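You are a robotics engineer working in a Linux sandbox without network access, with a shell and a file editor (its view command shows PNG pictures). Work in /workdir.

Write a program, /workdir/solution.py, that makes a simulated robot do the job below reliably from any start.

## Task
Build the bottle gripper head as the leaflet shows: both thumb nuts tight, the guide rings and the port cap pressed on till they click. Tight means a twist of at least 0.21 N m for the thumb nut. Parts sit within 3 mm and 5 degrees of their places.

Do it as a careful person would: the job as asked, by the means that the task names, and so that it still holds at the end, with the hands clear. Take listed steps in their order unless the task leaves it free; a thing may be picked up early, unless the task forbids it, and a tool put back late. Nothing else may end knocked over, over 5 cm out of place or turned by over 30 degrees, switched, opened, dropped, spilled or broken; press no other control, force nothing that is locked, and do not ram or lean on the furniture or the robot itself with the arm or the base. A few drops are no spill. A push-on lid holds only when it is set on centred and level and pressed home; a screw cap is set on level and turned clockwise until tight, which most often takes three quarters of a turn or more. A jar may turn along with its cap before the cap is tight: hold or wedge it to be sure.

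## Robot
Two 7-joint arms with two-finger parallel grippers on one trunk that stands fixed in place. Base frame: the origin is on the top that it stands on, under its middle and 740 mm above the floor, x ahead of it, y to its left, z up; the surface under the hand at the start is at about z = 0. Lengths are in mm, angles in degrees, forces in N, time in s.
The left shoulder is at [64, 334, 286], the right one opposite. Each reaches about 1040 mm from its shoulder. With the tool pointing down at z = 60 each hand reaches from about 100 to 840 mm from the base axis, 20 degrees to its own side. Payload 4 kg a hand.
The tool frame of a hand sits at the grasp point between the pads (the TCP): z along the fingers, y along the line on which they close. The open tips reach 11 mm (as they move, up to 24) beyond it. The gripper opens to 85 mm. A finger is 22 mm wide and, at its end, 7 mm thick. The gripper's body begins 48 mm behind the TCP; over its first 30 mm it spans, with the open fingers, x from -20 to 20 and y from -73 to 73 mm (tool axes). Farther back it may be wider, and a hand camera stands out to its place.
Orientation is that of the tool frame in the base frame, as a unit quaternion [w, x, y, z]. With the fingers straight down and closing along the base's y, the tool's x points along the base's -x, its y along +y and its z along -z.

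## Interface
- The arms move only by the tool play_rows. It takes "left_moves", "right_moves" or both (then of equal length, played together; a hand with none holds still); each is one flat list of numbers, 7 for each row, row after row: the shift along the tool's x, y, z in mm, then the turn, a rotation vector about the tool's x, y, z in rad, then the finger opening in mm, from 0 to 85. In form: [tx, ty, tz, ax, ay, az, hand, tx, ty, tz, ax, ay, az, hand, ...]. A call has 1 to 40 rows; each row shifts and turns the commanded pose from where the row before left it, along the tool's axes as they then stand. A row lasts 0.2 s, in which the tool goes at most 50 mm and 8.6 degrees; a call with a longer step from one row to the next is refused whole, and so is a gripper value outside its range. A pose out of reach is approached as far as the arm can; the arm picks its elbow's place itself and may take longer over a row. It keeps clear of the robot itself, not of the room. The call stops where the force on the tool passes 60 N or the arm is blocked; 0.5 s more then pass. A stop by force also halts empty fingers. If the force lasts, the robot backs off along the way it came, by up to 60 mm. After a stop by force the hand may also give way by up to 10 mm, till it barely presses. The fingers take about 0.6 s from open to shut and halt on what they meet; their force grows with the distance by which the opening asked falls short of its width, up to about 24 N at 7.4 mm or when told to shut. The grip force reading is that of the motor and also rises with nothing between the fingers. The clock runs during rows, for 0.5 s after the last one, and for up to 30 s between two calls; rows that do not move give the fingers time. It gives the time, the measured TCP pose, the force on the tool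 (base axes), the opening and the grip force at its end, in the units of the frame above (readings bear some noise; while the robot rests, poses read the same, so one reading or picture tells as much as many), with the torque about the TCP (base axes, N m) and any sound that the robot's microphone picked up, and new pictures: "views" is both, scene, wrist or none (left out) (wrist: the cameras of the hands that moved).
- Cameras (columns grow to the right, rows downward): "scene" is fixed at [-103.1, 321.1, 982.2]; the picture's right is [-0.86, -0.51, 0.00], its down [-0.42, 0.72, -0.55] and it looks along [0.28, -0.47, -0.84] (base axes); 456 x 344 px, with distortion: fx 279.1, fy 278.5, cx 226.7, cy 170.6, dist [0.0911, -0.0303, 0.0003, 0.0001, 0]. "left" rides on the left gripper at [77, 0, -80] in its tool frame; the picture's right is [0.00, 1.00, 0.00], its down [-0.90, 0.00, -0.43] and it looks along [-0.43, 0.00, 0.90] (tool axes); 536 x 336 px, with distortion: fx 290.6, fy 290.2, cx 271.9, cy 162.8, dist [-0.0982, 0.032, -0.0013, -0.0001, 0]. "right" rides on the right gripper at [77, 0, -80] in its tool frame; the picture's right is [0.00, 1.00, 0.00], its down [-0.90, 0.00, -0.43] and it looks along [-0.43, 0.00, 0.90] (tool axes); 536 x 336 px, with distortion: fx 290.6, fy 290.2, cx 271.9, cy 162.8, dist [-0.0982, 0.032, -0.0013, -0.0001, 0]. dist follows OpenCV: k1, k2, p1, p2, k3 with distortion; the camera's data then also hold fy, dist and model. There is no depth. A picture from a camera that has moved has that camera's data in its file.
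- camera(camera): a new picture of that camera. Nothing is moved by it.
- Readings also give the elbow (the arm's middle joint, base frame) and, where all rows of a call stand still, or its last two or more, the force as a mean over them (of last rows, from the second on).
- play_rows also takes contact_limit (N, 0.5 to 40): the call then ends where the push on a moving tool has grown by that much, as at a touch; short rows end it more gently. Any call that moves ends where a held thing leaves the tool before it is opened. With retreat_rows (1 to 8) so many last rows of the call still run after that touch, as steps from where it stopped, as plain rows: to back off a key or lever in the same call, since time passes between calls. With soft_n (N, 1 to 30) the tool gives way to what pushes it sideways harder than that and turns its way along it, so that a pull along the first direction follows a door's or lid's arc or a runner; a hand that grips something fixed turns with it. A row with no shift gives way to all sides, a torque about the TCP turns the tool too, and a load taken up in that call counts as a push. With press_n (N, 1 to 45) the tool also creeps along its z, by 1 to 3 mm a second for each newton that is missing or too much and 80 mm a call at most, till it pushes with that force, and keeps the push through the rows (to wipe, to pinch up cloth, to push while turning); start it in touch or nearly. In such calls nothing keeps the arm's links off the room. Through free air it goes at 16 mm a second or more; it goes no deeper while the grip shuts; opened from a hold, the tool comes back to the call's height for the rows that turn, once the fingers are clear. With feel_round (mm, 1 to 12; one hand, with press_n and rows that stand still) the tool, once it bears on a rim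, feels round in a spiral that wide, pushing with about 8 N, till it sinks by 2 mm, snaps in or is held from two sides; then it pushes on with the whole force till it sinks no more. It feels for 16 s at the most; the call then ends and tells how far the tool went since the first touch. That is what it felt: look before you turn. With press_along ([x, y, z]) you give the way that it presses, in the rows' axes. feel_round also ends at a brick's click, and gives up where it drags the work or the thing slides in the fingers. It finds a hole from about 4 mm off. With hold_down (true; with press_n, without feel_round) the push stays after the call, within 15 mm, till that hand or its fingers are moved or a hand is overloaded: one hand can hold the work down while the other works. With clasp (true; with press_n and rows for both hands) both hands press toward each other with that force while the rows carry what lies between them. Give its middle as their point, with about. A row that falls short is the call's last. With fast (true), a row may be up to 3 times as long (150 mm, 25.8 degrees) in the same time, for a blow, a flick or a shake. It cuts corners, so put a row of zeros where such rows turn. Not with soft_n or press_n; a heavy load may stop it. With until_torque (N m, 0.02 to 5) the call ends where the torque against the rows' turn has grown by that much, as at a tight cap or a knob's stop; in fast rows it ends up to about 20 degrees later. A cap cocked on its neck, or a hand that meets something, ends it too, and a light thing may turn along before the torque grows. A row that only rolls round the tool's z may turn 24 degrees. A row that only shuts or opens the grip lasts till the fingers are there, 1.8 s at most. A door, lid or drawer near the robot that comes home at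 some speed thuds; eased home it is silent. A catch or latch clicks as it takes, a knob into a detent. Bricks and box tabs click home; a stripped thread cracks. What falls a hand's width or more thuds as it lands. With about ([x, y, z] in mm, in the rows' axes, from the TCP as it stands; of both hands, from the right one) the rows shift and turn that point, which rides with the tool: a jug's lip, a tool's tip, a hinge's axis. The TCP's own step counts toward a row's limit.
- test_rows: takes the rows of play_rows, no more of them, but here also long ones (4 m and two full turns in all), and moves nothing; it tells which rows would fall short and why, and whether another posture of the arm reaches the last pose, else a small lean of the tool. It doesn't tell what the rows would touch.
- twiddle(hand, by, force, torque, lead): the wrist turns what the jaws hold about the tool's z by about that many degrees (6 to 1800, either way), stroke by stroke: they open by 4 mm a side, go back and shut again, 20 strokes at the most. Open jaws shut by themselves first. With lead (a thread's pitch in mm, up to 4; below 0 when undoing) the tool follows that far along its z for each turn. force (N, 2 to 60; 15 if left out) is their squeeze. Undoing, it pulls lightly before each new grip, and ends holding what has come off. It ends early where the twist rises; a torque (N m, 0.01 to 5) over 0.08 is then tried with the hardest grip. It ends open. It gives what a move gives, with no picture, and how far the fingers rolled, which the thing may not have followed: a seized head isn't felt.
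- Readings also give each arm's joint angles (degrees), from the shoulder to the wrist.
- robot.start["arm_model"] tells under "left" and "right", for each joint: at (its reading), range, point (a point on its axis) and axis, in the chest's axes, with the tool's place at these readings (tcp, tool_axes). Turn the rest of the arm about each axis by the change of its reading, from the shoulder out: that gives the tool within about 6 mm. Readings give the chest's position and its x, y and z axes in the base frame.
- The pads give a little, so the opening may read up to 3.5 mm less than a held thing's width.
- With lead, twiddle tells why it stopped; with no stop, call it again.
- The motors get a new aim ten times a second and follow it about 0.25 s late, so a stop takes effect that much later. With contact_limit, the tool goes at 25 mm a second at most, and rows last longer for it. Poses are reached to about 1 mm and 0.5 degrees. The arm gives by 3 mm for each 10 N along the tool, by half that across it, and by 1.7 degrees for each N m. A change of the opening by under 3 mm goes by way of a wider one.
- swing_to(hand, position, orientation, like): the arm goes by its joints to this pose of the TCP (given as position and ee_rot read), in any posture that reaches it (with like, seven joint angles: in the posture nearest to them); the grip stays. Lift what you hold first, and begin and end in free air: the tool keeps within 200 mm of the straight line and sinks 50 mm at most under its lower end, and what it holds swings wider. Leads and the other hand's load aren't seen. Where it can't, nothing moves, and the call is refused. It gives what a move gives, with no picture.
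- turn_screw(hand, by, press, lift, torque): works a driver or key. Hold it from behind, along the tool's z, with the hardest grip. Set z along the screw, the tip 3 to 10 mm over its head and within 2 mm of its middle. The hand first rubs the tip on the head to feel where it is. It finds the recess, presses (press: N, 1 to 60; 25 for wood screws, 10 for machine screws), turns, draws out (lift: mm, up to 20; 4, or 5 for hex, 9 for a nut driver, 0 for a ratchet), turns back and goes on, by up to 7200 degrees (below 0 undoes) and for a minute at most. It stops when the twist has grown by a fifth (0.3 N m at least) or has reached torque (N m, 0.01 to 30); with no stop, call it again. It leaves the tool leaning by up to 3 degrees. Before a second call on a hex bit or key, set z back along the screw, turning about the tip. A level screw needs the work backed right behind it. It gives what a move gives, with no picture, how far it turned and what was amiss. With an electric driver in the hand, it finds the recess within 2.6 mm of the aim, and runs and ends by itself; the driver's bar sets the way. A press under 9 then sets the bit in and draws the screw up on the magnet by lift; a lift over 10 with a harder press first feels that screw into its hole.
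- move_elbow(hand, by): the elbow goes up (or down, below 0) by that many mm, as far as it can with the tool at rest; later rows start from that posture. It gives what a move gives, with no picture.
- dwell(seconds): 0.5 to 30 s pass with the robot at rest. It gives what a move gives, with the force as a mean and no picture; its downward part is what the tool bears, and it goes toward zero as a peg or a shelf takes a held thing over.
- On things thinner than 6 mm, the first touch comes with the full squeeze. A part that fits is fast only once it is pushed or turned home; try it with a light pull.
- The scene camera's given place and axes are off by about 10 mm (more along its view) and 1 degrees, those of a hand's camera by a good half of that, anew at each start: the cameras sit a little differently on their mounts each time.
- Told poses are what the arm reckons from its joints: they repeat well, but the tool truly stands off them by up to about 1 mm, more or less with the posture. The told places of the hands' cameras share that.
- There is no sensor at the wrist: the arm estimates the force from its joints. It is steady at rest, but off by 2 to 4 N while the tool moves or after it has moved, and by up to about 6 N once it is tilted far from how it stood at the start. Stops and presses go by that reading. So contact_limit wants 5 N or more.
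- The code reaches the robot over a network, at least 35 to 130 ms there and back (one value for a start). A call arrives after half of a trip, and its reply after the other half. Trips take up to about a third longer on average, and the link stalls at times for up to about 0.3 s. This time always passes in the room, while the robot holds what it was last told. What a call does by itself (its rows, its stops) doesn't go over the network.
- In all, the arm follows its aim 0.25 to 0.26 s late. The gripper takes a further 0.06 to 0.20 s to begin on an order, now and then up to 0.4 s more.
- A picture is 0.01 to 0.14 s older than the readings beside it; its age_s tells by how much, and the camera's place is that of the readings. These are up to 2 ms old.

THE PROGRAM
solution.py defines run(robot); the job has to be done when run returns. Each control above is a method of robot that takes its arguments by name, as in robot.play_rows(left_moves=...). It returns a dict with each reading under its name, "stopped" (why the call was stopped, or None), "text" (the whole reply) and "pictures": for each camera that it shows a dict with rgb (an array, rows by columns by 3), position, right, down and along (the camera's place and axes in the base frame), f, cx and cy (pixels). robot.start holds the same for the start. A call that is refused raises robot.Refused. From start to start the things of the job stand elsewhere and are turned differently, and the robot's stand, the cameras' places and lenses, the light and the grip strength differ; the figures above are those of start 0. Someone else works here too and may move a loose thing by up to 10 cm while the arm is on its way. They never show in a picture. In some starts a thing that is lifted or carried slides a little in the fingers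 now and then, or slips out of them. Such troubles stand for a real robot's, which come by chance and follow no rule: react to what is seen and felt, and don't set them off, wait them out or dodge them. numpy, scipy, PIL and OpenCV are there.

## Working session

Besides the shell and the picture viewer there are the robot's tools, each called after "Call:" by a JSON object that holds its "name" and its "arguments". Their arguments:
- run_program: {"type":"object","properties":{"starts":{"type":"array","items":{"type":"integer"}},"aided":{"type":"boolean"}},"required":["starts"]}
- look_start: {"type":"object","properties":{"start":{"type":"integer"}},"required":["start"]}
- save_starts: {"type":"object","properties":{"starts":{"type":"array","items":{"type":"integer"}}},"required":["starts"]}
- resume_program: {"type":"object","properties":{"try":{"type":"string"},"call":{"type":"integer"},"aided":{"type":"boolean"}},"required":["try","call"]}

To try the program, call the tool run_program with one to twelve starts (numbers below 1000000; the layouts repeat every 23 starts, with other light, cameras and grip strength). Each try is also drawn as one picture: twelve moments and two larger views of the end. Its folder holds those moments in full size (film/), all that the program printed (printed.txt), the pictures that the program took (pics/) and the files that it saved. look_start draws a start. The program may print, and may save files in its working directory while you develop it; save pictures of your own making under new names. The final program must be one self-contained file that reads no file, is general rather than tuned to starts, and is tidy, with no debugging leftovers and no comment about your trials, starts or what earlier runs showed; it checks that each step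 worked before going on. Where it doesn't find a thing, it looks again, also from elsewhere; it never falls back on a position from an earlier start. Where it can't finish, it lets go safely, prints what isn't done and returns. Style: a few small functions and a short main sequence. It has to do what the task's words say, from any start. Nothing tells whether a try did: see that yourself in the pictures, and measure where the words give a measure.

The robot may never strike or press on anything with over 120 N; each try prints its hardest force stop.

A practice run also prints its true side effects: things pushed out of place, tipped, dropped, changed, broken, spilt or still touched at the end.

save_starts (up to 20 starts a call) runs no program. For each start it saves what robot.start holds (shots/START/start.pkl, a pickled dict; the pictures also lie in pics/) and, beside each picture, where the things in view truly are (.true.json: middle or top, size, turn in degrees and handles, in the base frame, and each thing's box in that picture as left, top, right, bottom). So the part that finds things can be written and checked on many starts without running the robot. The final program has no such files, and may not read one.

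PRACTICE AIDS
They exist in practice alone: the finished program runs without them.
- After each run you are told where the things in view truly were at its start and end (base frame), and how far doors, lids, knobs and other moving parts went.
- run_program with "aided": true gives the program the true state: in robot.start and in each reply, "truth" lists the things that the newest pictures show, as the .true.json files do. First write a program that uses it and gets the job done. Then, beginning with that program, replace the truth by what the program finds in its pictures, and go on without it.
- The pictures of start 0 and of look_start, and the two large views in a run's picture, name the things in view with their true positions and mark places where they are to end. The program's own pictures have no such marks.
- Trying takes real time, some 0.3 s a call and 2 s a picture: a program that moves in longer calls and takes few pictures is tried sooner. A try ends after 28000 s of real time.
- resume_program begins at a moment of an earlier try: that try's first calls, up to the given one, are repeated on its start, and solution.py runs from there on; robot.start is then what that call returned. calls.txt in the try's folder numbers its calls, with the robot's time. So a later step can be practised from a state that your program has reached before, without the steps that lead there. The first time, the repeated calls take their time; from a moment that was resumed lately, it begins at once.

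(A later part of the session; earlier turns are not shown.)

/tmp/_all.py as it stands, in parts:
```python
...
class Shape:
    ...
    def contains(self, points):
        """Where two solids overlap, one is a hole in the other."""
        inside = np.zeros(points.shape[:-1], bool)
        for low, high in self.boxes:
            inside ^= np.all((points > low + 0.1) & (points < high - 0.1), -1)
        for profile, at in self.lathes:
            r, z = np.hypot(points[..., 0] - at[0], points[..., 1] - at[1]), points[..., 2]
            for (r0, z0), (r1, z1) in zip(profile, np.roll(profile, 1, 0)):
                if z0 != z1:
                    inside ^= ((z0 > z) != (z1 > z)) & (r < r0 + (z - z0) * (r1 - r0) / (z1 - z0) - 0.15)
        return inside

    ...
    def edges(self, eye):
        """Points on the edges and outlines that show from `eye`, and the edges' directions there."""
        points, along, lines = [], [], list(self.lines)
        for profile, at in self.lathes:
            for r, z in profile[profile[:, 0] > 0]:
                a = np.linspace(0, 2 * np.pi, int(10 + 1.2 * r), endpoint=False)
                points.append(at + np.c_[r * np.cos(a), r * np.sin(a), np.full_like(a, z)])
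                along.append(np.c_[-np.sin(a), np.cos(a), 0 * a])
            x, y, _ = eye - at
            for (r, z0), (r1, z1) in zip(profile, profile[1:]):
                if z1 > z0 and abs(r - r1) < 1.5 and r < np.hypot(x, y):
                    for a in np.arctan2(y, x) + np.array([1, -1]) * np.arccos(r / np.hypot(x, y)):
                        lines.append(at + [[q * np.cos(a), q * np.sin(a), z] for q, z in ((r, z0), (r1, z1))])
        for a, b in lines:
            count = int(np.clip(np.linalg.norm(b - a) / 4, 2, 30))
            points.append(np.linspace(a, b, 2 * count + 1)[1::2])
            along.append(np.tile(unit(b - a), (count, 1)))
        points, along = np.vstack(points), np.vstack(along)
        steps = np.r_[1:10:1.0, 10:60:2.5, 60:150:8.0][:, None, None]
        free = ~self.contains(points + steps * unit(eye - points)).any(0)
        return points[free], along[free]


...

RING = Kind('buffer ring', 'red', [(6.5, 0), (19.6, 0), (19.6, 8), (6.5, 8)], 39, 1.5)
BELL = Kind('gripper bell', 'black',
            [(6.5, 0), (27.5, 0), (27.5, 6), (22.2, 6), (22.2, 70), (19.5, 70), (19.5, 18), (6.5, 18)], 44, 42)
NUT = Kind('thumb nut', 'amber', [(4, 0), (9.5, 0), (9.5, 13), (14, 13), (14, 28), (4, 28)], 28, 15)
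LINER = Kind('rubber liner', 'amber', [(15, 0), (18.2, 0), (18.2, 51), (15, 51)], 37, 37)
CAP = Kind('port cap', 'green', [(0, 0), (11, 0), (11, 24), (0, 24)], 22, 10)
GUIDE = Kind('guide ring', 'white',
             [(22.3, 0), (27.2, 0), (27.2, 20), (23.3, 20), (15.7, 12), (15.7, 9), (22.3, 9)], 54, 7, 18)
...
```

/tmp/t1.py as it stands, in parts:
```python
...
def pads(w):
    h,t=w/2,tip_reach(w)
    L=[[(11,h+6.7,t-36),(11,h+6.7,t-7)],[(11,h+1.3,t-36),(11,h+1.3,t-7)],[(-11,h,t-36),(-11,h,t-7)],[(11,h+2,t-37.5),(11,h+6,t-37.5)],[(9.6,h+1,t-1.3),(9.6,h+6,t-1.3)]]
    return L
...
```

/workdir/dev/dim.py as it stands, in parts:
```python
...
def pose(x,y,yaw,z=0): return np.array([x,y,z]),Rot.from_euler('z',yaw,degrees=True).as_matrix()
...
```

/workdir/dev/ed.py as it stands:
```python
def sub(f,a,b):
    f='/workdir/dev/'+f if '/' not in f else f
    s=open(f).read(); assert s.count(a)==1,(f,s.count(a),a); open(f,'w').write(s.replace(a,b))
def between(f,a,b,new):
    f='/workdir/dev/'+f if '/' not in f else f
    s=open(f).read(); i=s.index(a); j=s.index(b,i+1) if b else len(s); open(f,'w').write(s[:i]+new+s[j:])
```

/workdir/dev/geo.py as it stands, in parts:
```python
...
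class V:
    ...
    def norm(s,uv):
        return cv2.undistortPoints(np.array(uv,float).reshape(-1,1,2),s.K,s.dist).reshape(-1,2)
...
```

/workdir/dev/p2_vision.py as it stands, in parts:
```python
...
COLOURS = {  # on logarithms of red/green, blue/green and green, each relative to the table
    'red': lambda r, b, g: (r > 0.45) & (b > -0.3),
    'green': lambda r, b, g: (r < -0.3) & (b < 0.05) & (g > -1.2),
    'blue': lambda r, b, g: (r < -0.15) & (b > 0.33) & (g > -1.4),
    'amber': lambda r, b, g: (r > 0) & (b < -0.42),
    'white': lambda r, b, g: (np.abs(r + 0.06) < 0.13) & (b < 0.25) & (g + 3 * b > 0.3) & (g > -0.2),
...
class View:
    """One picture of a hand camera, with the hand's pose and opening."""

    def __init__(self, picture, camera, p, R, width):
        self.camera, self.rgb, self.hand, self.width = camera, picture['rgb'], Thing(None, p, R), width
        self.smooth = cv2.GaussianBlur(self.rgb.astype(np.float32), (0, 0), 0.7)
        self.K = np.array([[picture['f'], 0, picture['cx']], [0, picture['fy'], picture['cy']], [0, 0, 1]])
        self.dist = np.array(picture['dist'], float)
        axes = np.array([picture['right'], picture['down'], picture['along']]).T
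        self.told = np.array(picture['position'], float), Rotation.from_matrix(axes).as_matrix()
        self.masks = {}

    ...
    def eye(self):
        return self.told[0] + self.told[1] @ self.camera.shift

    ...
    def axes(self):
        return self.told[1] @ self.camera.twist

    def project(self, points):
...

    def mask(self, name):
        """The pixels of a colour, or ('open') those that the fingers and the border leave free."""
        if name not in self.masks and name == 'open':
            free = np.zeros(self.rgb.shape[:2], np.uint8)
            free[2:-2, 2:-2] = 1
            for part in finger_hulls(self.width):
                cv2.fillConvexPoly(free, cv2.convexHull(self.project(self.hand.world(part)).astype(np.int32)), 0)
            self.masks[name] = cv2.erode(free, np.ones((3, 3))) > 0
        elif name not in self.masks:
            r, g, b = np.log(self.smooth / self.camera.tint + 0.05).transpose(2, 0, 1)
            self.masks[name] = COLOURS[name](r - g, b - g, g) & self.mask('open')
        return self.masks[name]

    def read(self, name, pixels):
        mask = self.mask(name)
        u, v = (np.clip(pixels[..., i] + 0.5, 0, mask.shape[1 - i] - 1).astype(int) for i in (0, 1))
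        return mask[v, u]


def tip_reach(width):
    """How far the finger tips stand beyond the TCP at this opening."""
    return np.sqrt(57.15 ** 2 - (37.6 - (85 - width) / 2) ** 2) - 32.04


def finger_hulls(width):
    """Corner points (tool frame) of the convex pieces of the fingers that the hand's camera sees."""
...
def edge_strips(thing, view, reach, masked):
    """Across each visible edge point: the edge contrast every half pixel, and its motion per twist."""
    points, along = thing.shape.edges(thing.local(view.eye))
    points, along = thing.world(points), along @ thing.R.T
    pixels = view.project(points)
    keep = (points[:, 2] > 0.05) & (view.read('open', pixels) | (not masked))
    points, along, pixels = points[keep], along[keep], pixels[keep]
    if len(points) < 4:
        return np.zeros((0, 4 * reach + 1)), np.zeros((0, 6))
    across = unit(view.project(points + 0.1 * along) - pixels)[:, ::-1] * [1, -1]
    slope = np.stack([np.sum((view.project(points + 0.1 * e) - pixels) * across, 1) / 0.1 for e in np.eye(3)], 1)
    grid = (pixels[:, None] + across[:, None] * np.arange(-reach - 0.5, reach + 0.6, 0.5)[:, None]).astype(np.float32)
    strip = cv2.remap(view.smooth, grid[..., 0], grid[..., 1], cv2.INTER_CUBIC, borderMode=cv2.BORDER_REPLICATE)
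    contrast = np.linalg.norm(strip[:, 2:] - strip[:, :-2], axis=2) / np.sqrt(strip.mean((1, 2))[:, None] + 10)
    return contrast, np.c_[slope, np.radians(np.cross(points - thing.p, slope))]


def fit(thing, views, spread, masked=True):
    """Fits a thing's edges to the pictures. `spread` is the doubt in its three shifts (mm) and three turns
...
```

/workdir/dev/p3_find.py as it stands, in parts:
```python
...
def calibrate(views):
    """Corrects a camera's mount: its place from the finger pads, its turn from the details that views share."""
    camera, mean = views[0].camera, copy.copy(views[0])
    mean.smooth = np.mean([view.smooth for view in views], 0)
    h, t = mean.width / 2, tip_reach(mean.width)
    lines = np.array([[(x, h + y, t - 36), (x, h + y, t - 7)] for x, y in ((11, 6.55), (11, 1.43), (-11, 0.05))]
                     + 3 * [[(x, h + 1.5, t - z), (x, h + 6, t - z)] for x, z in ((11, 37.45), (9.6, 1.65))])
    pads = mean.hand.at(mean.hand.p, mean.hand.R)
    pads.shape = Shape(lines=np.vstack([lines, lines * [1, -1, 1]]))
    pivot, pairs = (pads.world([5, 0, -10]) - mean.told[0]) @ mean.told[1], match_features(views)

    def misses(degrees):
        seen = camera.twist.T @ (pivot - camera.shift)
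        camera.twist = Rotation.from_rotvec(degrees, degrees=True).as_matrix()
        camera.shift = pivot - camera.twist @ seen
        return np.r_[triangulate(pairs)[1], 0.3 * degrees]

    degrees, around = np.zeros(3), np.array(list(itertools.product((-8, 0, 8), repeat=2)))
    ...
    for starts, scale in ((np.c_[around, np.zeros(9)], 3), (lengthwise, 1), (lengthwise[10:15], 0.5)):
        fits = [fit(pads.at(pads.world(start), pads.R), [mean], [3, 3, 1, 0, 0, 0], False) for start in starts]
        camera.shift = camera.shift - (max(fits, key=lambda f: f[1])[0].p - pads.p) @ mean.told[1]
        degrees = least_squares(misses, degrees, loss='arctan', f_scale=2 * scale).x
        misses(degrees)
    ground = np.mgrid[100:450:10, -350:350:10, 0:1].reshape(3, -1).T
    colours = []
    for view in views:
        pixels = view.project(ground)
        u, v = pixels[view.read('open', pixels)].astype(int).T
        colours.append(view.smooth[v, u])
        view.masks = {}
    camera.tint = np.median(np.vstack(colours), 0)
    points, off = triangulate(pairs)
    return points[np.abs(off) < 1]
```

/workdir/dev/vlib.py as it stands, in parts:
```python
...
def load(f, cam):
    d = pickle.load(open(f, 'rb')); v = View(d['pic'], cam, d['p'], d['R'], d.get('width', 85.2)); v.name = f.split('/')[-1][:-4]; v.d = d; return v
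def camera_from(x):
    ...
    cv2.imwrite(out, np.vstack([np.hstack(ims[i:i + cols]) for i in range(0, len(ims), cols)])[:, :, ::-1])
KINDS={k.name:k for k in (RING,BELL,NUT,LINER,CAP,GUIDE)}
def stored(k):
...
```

View /workdir/view/a.png

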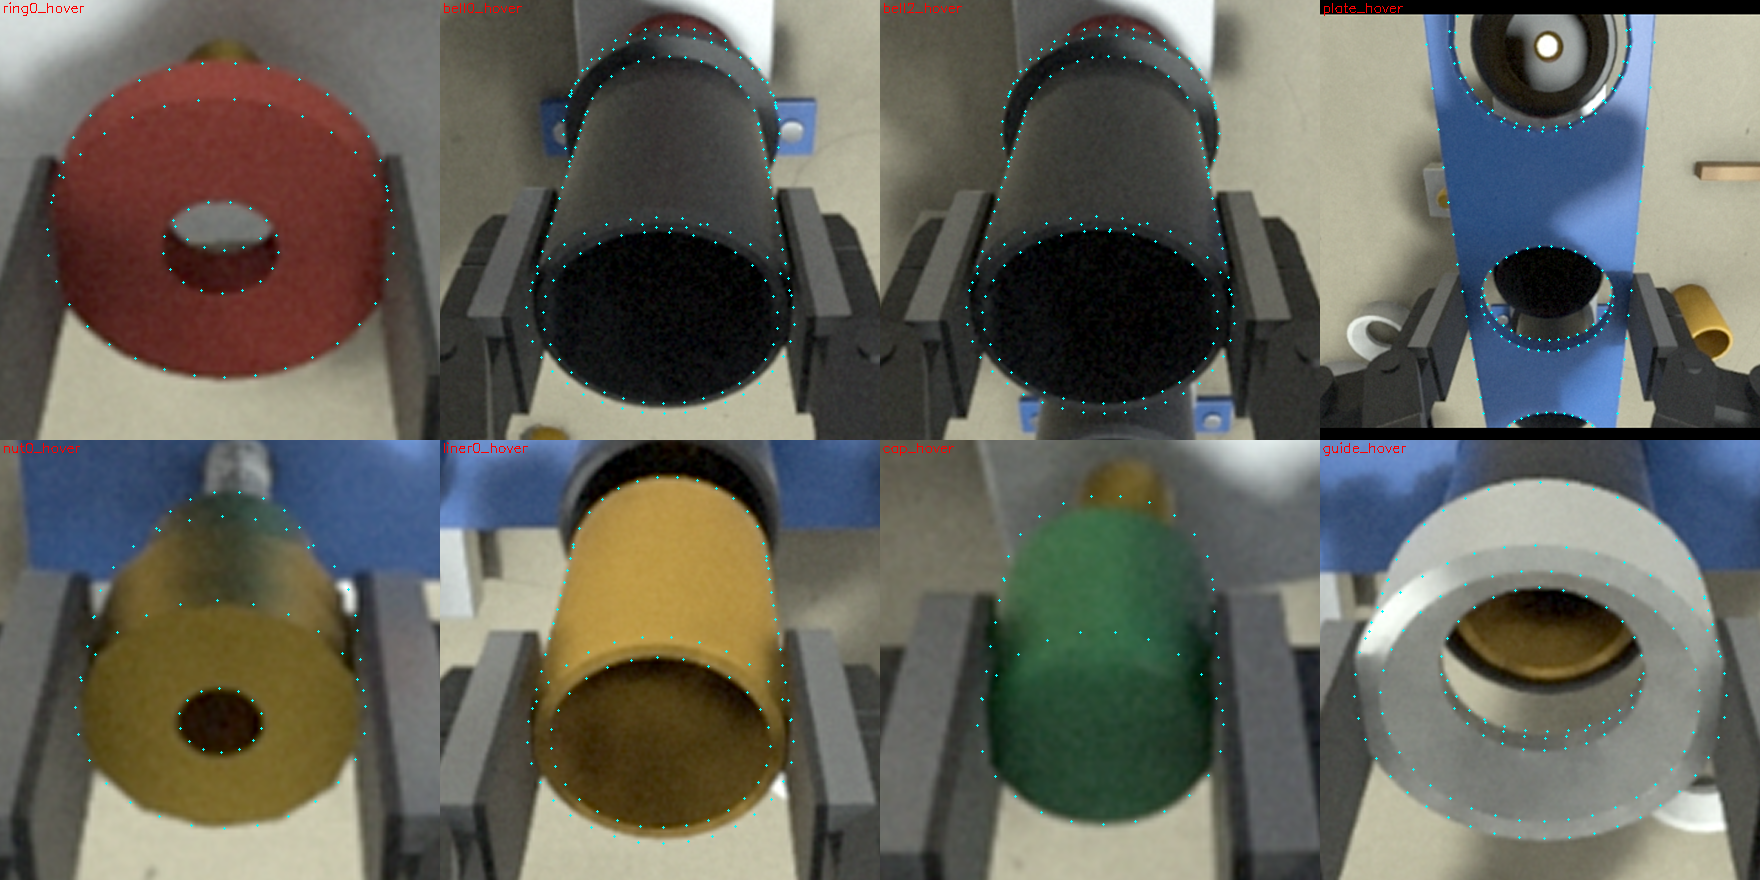

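```bash
cd /workdir; cat dev/probe3.py; sed -n 1,30p runs/011_start3/calls.txt | cut -c1-200; tail -5 runs/011_start3/printed.txt | cut -c1-400; python3 - <<'E'
import json
T=json.load(open('/workdir/dev/truth.json'))
print(T['8'][0]); 
for k in ('8','22','0','2','3'):
    for o in T[k]:
        if o['name'] in('clamp plate',): print(k,o)
E
```

```text
SURVEY = [(-25, 400, 470, 180, -45), (-55, 400, 480, 180, -15), (-45, 420, 420, 255, 0), (-20, 380, 450, 180, -15), (-10, 400, 430, 95, 0), (25, 330, 480, 180, -20), (65, 380, 470, 180, -8), (100, 330, 450, 130, -5)]
def spot(A, c):
    az, r, z, rel, pitch = c
    return A.unpolar([az * A.sign, r, z, rel if A.sign > 0 else 360 - rel, pitch, 0])
def run(robot):
    t0 = time.time()
    arms = [Arm(robot, 'left'), Arm(robot, 'right')]
    for A in arms:
        A.line([A.p[0] - 20, A.p[1], max(A.p[2], 370)])
    L, R = arms
    R.swing(*spot(R, SURVEY[-1]))
    L.swing(*spot(L, SURVEY[0]))
    for A in arms:
        seq = SURVEY if A is L else SURVEY[::-1]
        for i, c in enumerate(seq):
            p, Q = spot(A, c)
            A.arc(p, Q); A.shot(f's{A.side[0]}{i}')
    print('real', time.time() - t0)
1 1.0 s play_rows
2 2.1 s play_rows
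3 10.2 s swing_to
4 18.3 s swing_to
5 21.9 s play_rows
6 24.3 s play_rows
7 25.3 s play_rows
8 26.5 s play_rows
9 27.9 s play_rows
10 29.1 s play_rows
11 29.2 s camera
12 30.4 s play_rows
13 31.8 s play_rows
14 33.0 s play_rows
15 33.8 s play_rows
16 33.9 s camera
17 36.5 s play_rows
18 37.9 s play_rows
19 38.9 s play_rows
20 39.0 s camera
21 40.2 s play_rows
22 42.4 s play_rows
23 44.7 s play_rows
24 45.9 s play_rows
25 46.9 s play_rows
26 48.1 s play_rows
27 49.9 s play_rows
28 51.1 s play_rows
29 51.2 s camera
30 52.4 s play_rows
plate t 170.5 p [ 265.5 -100.2   85.7] hpr [-90.2   0.2  -0.7] w 58.0 gf 41.0 F [ 0.5 -2.1 -3.9] T [0.3, 0.0, -0.15] STOP
down t 180.8 p [ 304.  -470.9   38.9] hpr [149.9  -0.1  -0.1] w 50.4 gf 0.1 F [ 0.4 -1.5 -0.3] T [0.01, 0.05, -0.09] 
grip t 182.4 p [ 304.  -470.9   38.9] hpr [149.9  -0.1  -0.1] w 27.6 gf 41.1 F [-0.3 -2.6 -0.7] T [0.16, -0.1, -0.11] 
aim [ 264.8 -247.6  103.9]
put t 192.8 p [ 265.2 -246.8  112. ] hpr [-90.2   0.1  -0.1] w 27.6 gf 40.1 F [-0.6 -1.3 -0.8] T [0.18, -0.2, -0.09] STOP
{'name': 'gripper bell', 'centre': [272.0, -273.0, 35.0], 'size': [55.0, 55.0, 70.0], 'yaw': -72.0, 'tilt': 0, 'foot_top_z': [0.0, 70.0]}
8 {'name': 'clamp plate', 'centre': [255.0, 85.0, 17.0], 'size': [330.0, 58.0, 6.0], 'yaw': -9.0, 'tilt': 0, 'foot_top_z': [14.0, 20.0]}
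22 {'name': 'clamp plate', 'centre': [292.0, 53.0, 17.0], 'size': [330.0, 58.0, 6.0], 'yaw': -92.0, 'tilt': 0, 'foot_top_z': [14.0, 20.0]}
0 {'name': 'clamp plate', 'centre': [396.0, -27.0, 15.0], 'size': [330.0, 58.0, 6.0], 'yaw': -90.0, 'tilt': 13, 'foot_top_z': [0.0, 30.0]}
2 {'name': 'clamp plate', 'centre': [350.0, -179.0, 11.0], 'size': [330.0, 58.0, 6.0], 'yaw': -100.0, 'tilt': 3, 'foot_top_z': [0.0, 22.0]}
3 {'name': 'clamp plate', 'centre': [404.0, 22.0, 17.0], 'size': [330.0, 58.0, 6.0], 'yaw': -91.0, 'tilt': 0, 'foot_top_z': [14.0, 20.0]}
```

```bash
cd /workdir; mkdir -p dev/old; cp dev/p[0-9]_*.py dev/old/
cat > dev/p0_head.py <<'E'
"""Builds the bottle gripper head: buffer rings, bells, clamp plate, thumb nuts, liners, guide rings, port cap.

The hand cameras survey the table. Each part is then looked at from close by, gripped, and put on the manifold,
which is measured again before every fitting. Lengths are in mm and angles in degrees.
"""
import copy
import itertools

import cv2
import numpy as np
from scipy.optimize import least_squares
from scipy.spatial.transform import Rotation

UP = np.array([0.0, 0.0, 1.0])


class Trouble(Exception):
    """A step did not go as it should."""


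def unit(v):
    return v / (np.linalg.norm(v, axis=-1, keepdims=True) + 1e-9)


def turn(axes, *angles):
    """Rotation matrices for (arrays of) angles about the named axes."""
    return Rotation.from_euler(axes, np.stack(np.broadcast_arrays(*angles), -1), degrees=True).as_matrix()


def angle_between(R, Q):
    return np.degrees(Rotation.from_matrix(np.swapaxes(R, -1, -2) @ Q).magnitude())


def wrap(angle):
    return (angle + 180.0) % 360.0 - 180.0


def circle(radius, z=0.0, count=24):
    a = np.linspace(0, 2 * np.pi, count, endpoint=False)
    return np.c_[radius * np.cos(a), radius * np.sin(a), np.full(count, z)]
E
cat > dev/p1_shapes.py <<'E'


# ---------------------------------------------------------------- shapes

def box_distance(gaps):
    """Signed distance to a box, from how far a point lies beyond it along each axis."""
    return np.linalg.norm(np.maximum(gaps, 0), axis=-1) + np.minimum(gaps.max(-1), 0)


class Shape:
    """Solids of revolution about z (profile, x, y), boxes (low, high) and edge lines, in a thing's own frame."""

    def __init__(self, lathes=(), boxes=(), lines=()):
        self.lathes = [(np.array(profile, float), x, y) for profile, x, y in lathes]
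        self.boxes = [np.array(box, float) for box in boxes]
        self.drums = [(x, y, r0, z0, r1, z1) for profile, x, y in self.lathes
                      for (r0, z0), (r1, z1) in zip(profile, profile[1:]) if z1 > z0]
        self.hulls = [np.array(list(itertools.product(*box.T))) for box in self.boxes]
        self.lines = [np.array(line, float) for line in lines]
        self.lines += [corners[[i, i + bit]] for corners in self.hulls
                       for i in range(8) for bit in (1, 2, 4) if not i & bit]
        self.hulls += [np.vstack([circle(r0, z0), circle(r1, z1)]) + [x, y, 0] for x, y, r0, z0, r1, z1 in self.drums]

    def plus(self, other, at):
        """This shape with another one set into it."""
        lathes = [(profile + [0, at[2]], x + at[0], y + at[1]) for profile, x, y in other.lathes]
        return Shape(self.lathes + lathes, self.boxes + [box + at for box in other.boxes])

    def contains(self, points):
        """Where two solids overlap, one is a hole in the other."""
        inside = np.zeros(points.shape[:-1], bool)
        for low, high in self.boxes:
            inside ^= np.all((points > low + 0.1) & (points < high - 0.1), -1)
        for profile, x, y in self.lathes:
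            r, z = np.hypot(points[..., 0] - x, points[..., 1] - y), points[..., 2]
            near = r < profile[:, 0].max()
            r, z = r[near], z[near]
            for (r0, z0), (r1, z1) in zip(profile, np.roll(profile, 1, 0)):
                if z0 != z1:
                    inside[near] ^= ((z0 > z) != (z1 > z)) & (r < r0 + (z - z0) * (r1 - r0) / (z1 - z0) - 0.15)
        return inside

    def distance(self, points):
        """Distance to the shape with its hollows filled; a lower bound from 90 mm on."""
        corners = np.vstack(self.hulls)
        distance = np.maximum(corners.min(0) - points, points - corners.max(0)).max(-1)
        near = points[distance < 90]
        gaps = [np.maximum(low - near, near - high) for low, high in self.boxes]
        gaps += [np.c_[np.hypot(near[:, 0] - x, near[:, 1] - y) - max(r0, r1), np.maximum(z0 - near[:, 2], near[:, 2] - z1)]
                 for x, y, r0, z0, r1, z1 in self.drums]
        distance[distance < 90] = np.min([box_distance(gap) for gap in gaps], 0)
        return distance

    def edges(self, eye):
        """Points on the edges and outlines that show from `eye`, and the edges' directions there."""
        points, along, lines = [], [], list(self.lines)
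        for profile, x, y in self.lathes:
            for r, z in profile[profile[:, 0] > 0]:
                rim = circle(r, z, int(10 + 1.2 * r))
                points.append(rim + [x, y, 0])
                along.append(np.cross(UP, rim) / r)
        for x, y, r0, z0, r1, z1 in self.drums:
            away = np.hypot(eye[0] - x, eye[1] - y)
            if abs(r0 - r1) < 1.5 and r0 < away:
                for a in np.arctan2(eye[1] - y, eye[0] - x) + np.array([1, -1]) * np.arccos(r0 / away):
                    lines.append(np.array([[x + r * np.cos(a), y + r * np.sin(a), z] for r, z in ((r0, z0), (r1, z1))]))
        for a, b in lines:
            count = int(np.clip(np.linalg.norm(b - a) / 4, 2, 30))
            points.append(np.linspace(a, b, 2 * count + 1)[1::2])
            along.append(np.tile(unit(b - a), (count, 1)))
        points, along = np.vstack(points), np.vstack(along)
        steps = np.r_[1:10:1.0, 10:60:2.5, 60:150:6.0][:, None, None]
        free = ~self.contains(points + steps * unit(eye - points)).any(0)
        return points[free], along[free]


class Thing:
    """A shape at a pose. `kind` is set for the parts."""

    def __init__(self, shape, p, R=np.eye(3), kind=None):
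        self.shape, self.p, self.R, self.kind = shape, np.array(p, float), R, kind

    def world(self, points):
        return np.asarray(points, float) @ self.R.T + self.p

    def local(self, points):
        return (points - self.p) @ self.R

    def distance(self, points):
        return self.shape.distance(self.local(points))

    def hulls(self):
        return [self.world(hull) for hull in self.shape.hulls]

    def at(self, p, R):
        return Thing(self.shape, p, R, self.kind)

    def within(self, frame):
        return self.at(frame.local(self.p), frame.R.T @ self.R)

    def out_of(self, frame):
        return self.at(frame.world(self.p), frame.R @ self.R)


class Kind:
    """A sort of part. It is gripped across `width` with the finger tips `grip` above its foot. On the manifold it
    goes to `places`, meets its counterpart at the height `entry` and sits at `seat`; the fingers bring it to within
    `short` of that."""

    def __init__(self, name, colour, shape, width, grip, places, entry, seat, short=0.0, clicks=False):
        self.name, self.colour, self.shape, self.width, self.grip = name, colour, shape, width, grip
        self.seats = [np.array([x, y, seat]) for x, y in places]
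        self.entry, self.short, self.clicks = entry, short, clicks
        self.radius, _, self.height = np.vstack(shape.hulls).max(0)
        if shape.boxes:
            self.spins, self.skin = np.array([0, 180]), np.mgrid[-165:166:22, -29:30:29, 0:7:6].reshape(3, -1).T
        else:
            self.spins = np.arange(0, 360, 10)
            self.skin = np.vstack([circle(self.radius, z, 10) for z in (0, self.height / 2, self.height)])

    def at(self, p, R=np.eye(3)):
        return Thing(self.shape, p, R, self)


def post(radius, low, high, x=0.0, y=0.0):
    return [(0, low), (radius, low), (radius, high), (0, high)], x, y


def lathe(*profile):
    return Shape([(profile, 0, 0)])


NIPPLES, STUDS, PORT = [(0, 0), (-82.5, 0), (82.5, 0)], [(-147, 0), (147, 0)], (0, -62)
RING = Kind('buffer ring', 'red', lathe((6.5, 0), (19.6, 0), (19.6, 8), (6.5, 8)), 39, 1.5, NIPPLES, 66.5, 45)
BELL = Kind('gripper bell', 'black',
            lathe((6.5, 0), (27.5, 0), (27.5, 6), (22.2, 6), (22.2, 70), (19.5, 70), (19.5, 18), (6.5, 18)),
            44, 42, NIPPLES, 66.5, 53)
PLATE = Kind('clamp plate', 'blue',
             Shape([post(23, 0.1, 5.9, *at) for at in NIPPLES] + [post(4.5, 0.1, 5.9, *at) for at in STUDS],
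                   [[(-165, -29, 0), (165, 29, 6)]]), 58, -1, [(0, 0)], 123, 59.5, short=11)
NUT = Kind('thumb nut', 'amber', lathe((4, 0), (9.5, 0), (9.5, 13), (14, 13), (14, 28), (4, 28)),
           28, 14, STUDS, 77.3, 65.5, short=8)
LINER = Kind('rubber liner', 'amber', lathe((15, 0), (18.2, 0), (18.2, 51), (15, 51)),
             37, 37, NIPPLES, 123, 71.5, short=18)
GUIDE = Kind('guide ring', 'white', lathe((22.3, 0), (27.2, 0), (27.2, 20), (23.3, 20), (15.7, 12), (15.7, 9), (22.3, 9)),
             54, 7, NIPPLES, 123, 115, clicks=True)
CAP = Kind('port cap', 'green', lathe((0, 0), (11, 0), (11, 24), (0, 24)), 22, 10, [PORT], 46, 34, clicks=True)
ROUND_KINDS = RING, BELL, NUT, LINER, GUIDE, CAP

MANIFOLD = Shape(
    [post(6, 45, 66.5, *at) for at in NIPPLES] + [post(6, 34, 46, *PORT)]
    + [([(0, 45), (9, 45), (9, 59.5), (3.8, 59.5), (3.8, 77.3), (0, 77.3)], *at) for at in STUDS],
    [[(-166.8, -30, 21), (166.8, 30, 45)], [(-15.3, -77, 20), (15.3, -30, 34)]]
    + [[(x - 11.7, y, 0), (x + 11.7, y + 22, 4)] for x in (-125, 125) for y in (-54, 32)])
LEAFLET_FACE = Shape(lines=[[(-210, 0, 1), (210, 0, 1)]] + [[(x, 0, 1), (x, 150, 260)] for x in (-210, 210)])
LEAFLET = Shape(boxes=[[(-212, 0.577 * z - 2, z), (212, 195, z + 18)] for z in range(0, 270, 18)])
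CAMERA_MAST = Shape([post(50, 0, 60), post(30, 60, 80), post(20, 102, 118, -80)]
                    + [post(25, z, z + 45, 17 - z / 4) for z in range(100, 800, 45)], [[(-120, -30, 80), (70, 30, 102)]])
E
python3 - <<'E'
exec(open('/workdir/dev/ed.py').read())
between('p2_vision.py',"    def mask(self, name):","    def read(self, name",'''    def silhouette(self, hulls):
        """The pixels that these convex sets of points cover."""
        covered = np.zeros(self.rgb.shape[:2], np.uint8)
        for hull in hulls:
            ahead = hull[(hull - self.eye) @ self.axes[:, 2] > 1]
            if len(ahead) > 2:
                cv2.fillConvexPoly(covered, cv2.convexHull(np.round(self.project(ahead)).astype(np.int32)), 1)
        return covered

    def without(self, things):
        """This view, blind where these things show."""
        view, covered = copy.copy(self), self.silhouette([hull for thing in things for hull in thing.hulls()])
        view.masks = {'open': self.mask('open') & (grown(covered, 2) == 0)}
        return view

    def mask(self, name):
        """The pixels of a colour, or ('open') those that the fingers and the border leave free."""
        if name not in self.masks and name == 'open':
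            covered = self.silhouette([self.hand.world(hull) for hull in finger_hulls(self.width)])
            self.masks[name] = np.pad(grown(covered, 1)[3:-3, 3:-3] == 0, 3)
        elif name not in self.masks:
            r, g, b = np.log(self.smooth / self.camera.tint + 0.05).transpose(2, 0, 1)
            self.masks[name] = COLOURS[name](r - g, b - g, g) & self.mask('open')
        return self.masks[name]

''')
between('p2_vision.py',"    def read(self, name","def tip_reach",'''    def read(self, name, points):
        """A mask's values where these points show."""
        mask, pixels = self.mask(name), self.project(points)
        u, v = (np.clip(pixels[..., i] + 0.5, 0, mask.shape[1 - i] - 1).astype(int) for i in (0, 1))
        return mask[v, u]


def grown(mask, pixels):
    return cv2.dilate(mask, np.ones((2 * pixels + 1, 2 * pixels + 1)))


''')
sub('p2_vision.py',"""    pixels = view.project(points)
    keep = (points[:, 2] > 0.05) & (view.read('open', pixels) | (not masked))
    points, along, pixels = points[keep], along[keep], pixels[keep]
""","""    keep = (points[:, 2] > 0.05) & (view.read('open', points) | (not masked))
    points, along, pixels = points[keep], along[keep], view.project(points[keep])
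""")
sub('p2_vision.py',"def __init__(self, picture, camera, p, R, width):","def __init__(self, picture, camera, hand, width):")
sub('p2_vision.py',"picture['rgb'], Thing(None, p, R), width","picture['rgb'], hand, width")
sub('p3_find.py',"""        pixels = view.project(ground)
        u, v = pixels[view.read('open', pixels)].astype(int).T
""","""        u, v = view.project(ground[view.read('open', ground)]).astype(int).T
""")
sub('p3_find.py',"""    pads = mean.hand.at(mean.hand.p, mean.hand.R)
    pads.shape = Shape(lines=np.vstack([lines, lines * [1, -1, 1]]))
""","""    pads = Thing(Shape(lines=np.vstack([lines, lines * [1, -1, 1]])), mean.hand.p, mean.hand.R)
""")
sub('vlib.py',"View(d['pic'], cam, d['p'], d['R'], d.get('width', 85.2))","View(d['pic'], cam, Thing(None, d['p'], d['R']), d.get('width', 85.2))")
sub('vlib.py',"for k in (RING,BELL,NUT,LINER,CAP,GUIDE)}","for k in (RING,BELL,NUT,LINER,CAP,GUIDE,PLATE)}")
E
cat > dev/p4_detect.py <<'E'


# ---------------------------------------------------------------- finding things

CELL = 4.0


def footprints(views, colour, heights, grid):
    """For each ground cell: the share of the views that show this colour at all these heights above it."""
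    points = grid + np.multiply.outer(heights, UP)[:, None, None]
    seen = sum(view.read('open', points).all(0) for view in views)
    hits = sum(view.read(colour, points).all(0) for view in views)
    return (hits / (seen + 0.3)).astype(np.float32)


def propose(views, pattern, yaws, count, middle=(400, 0), half=(620, 920)):
    """The best places for a pattern of (colour, heights, points, weights), as (position, rotation)."""
    x, y = (np.arange(m - h, m + h, CELL) for m, h in zip(middle, half))
    grid = np.stack(np.meshgrid(x, y, [0.0], indexing='ij'), -1)[:, :, 0]
    layers = [(footprints(views, colour, heights, grid), points, weights) for colour, heights, points, weights in pattern]
    scores = np.zeros((len(yaws), len(x), len(y)), np.float32)
    for score, yaw in zip(scores, yaws):
        for layer, points, weights in layers:
            cells = np.round(np.array(points)[:, :2] @ turn('z', yaw)[:2, :2].T / CELL).astype(int)
            kernel = np.zeros(2 * np.abs(cells).max(0) + 1, np.float32)
            np.add.at(kernel, tuple((cells + np.abs(cells).max(0)).T), weights)
            score += cv2.filter2D(layer, -1, kernel, borderType=cv2.BORDER_CONSTANT)
    best = scores.max(0)
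    peaks = np.argwhere((best >= grown(best, 4)) & (best > 0.12))
    peaks = sorted(map(tuple, peaks), key=lambda cell: -best[cell])[:count]
    return [(grid[i, j], turn('z', yaws[scores[:, i, j].argmax()])) for i, j in peaks]


def best_fit(fits):
    return max(fits, key=lambda result: result[1], default=(None, 0.0))


def find_manifold(views):
    feet = [(x + dx, y) for x in (-125, 125) for dx in (-8, 8) for y in (-48, -40, 40, 48)]
    pattern = [('amber', [50, 62], NIPPLES, 0.25), ('amber', [42], [PORT], 0.25),
               ('blue', [4], feet, 0.04), ('blue', [45], [(x, 0) for x in range(-160, 161, 20)], -0.06)]
    return best_fit([fit(Thing(MANIFOLD, p, R @ turn('z', half_turn)), views, [3, 3, 0, 0, 0, 1.5])
                     for p, R in propose(views, pattern, np.arange(0, 360, 3), 4) for half_turn in (0, 180)])


def find_plate(views, **region):
    solid = [(x, y) for x in (-160, -130, -115, -50, -33, 33, 50, 115, 130, 160) for y in (-20, 0, 20)]
    empty = NIPPLES + [(-178, 0), (178, 0)] + [(x, y) for x in (-125, -41, 41, 125) for y in (-42, 42)]
    pattern = [('blue', [15], solid + empty, [1 / len(solid)] * len(solid) + [-0.6 / len(empty)] * len(empty))]
    rough = [fit(PLATE.at(p + 12 * UP, R @ turn('x', roll)), views, [3, 3, 3, 4, 2, 1.5])[0]
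             for p, R in propose(views, pattern, np.arange(0, 180, 3), 2, **region) for roll in (-15, 0, 15)]
    return best_fit([fit(plate, views, [1.5, 1.5, 1.5, 3, 1, 0.5]) for plate in rough])


def likeness(part, view):
    """How well a view shows a round part: by its colour, within and around, and by its edges. Below zero if the
    view shows the table there."""
    if not view.read('open', part.world([0, 0, part.kind.height / 2])):
        return 0.0
    covered = view.silhouette([part.world(circle(part.kind.radius, 19))] if part.kind is GUIDE else part.hulls())
    inside = (grown(1 - covered, 1) == 0) & view.mask('open')
    band = (grown(covered, 5) > grown(covered, 1)) & view.mask('open')
    if inside.sum() < 20 or not band.any():
        return 0.0
    colour, table = view.mask(part.kind.colour), view.mask('table')
    if (table & ~colour)[inside].mean() > 0.8:
        return -0.5
    fill = min(colour[inside].mean() / 0.65, 1) - 0.7 * colour[band].mean() - max(0.3 - table[band].mean(), 0)
    return fill * fit(part, [view], [1, 1, 0, 0, 0, 0])[1] if fill > 0.3 else 0.0


def find_parts(views, kind, count, **region):
    """Standing parts of a round kind, as (part, likeness)."""
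    r, heights = kind.width / 2, np.array([0.9 if kind is GUIDE else 0.25, 0.9]) * kind.height
    points, found = np.vstack([circle(radius, heights[1]) for radius in (0.7 * r, 0.85 * r, r + 7)]), []
    pattern = [(kind.colour, heights, points, np.repeat([1, 1, -1.8], 24) / 48)]
    for p, _ in propose(views, pattern, [0], count, **region):
        showing = [view for view in views if view.read(kind.colour, p + points[:48]).mean() > 0.3]
        if showing:
            part, _ = fit(kind.at(p), showing, [4, 4, 0, 0, 0, 0])
            marks = np.sort([0] + [likeness(part, view) for view in views])
            found.append((part, marks[-1] + 0.3 * marks[-2] + marks[marks < 0].sum()))
    return found


def find_leaflet(views, points):
    """The leaflet's stand, from points on its printed face, which leans back by 30 degrees."""
    points = points[(points[:, 2] > 25) & (points[:, 2] < 275) & (np.hypot(*points[:, :2].T) < 1000)]
    most, face = 12, None
    for R in turn('z', np.arange(360)) if len(points) > most else ():
        along, back, z = (points @ R).T
        back = back - z * np.tan(np.radians(30))
        near = np.abs(back - back[:, None]) < 6
        on = near[near.sum(1).argmax()]
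        if on.sum() > most:
            most, face = on.sum(), Thing(LEAFLET_FACE, R @ [np.median(along[on]), np.median(back[on]), 0], R)
    if face is None:
        return None
    face, _ = best_fit([fit(face.at(face.world([x, 0, 0]), face.R), views, [6, 3, 0, 0, 0, 1.5])
                        for x in range(-160, 161, 16)])
    return Thing(LEAFLET, face.p, face.R)
E
python3 -c "
import scipy; print(scipy.__version__)
exec(open('dev/vlib.py').read()); print(turn('z',30).shape, turn('z',np.arange(3)).shape, turn('ZYX',np.arange(3),0,0).shape, turn('ZYX',1,0,0).shape)"
```

```text
1.16.1
(1, 3, 3) (3, 3, 3) (3, 3, 3) (3, 3)
```

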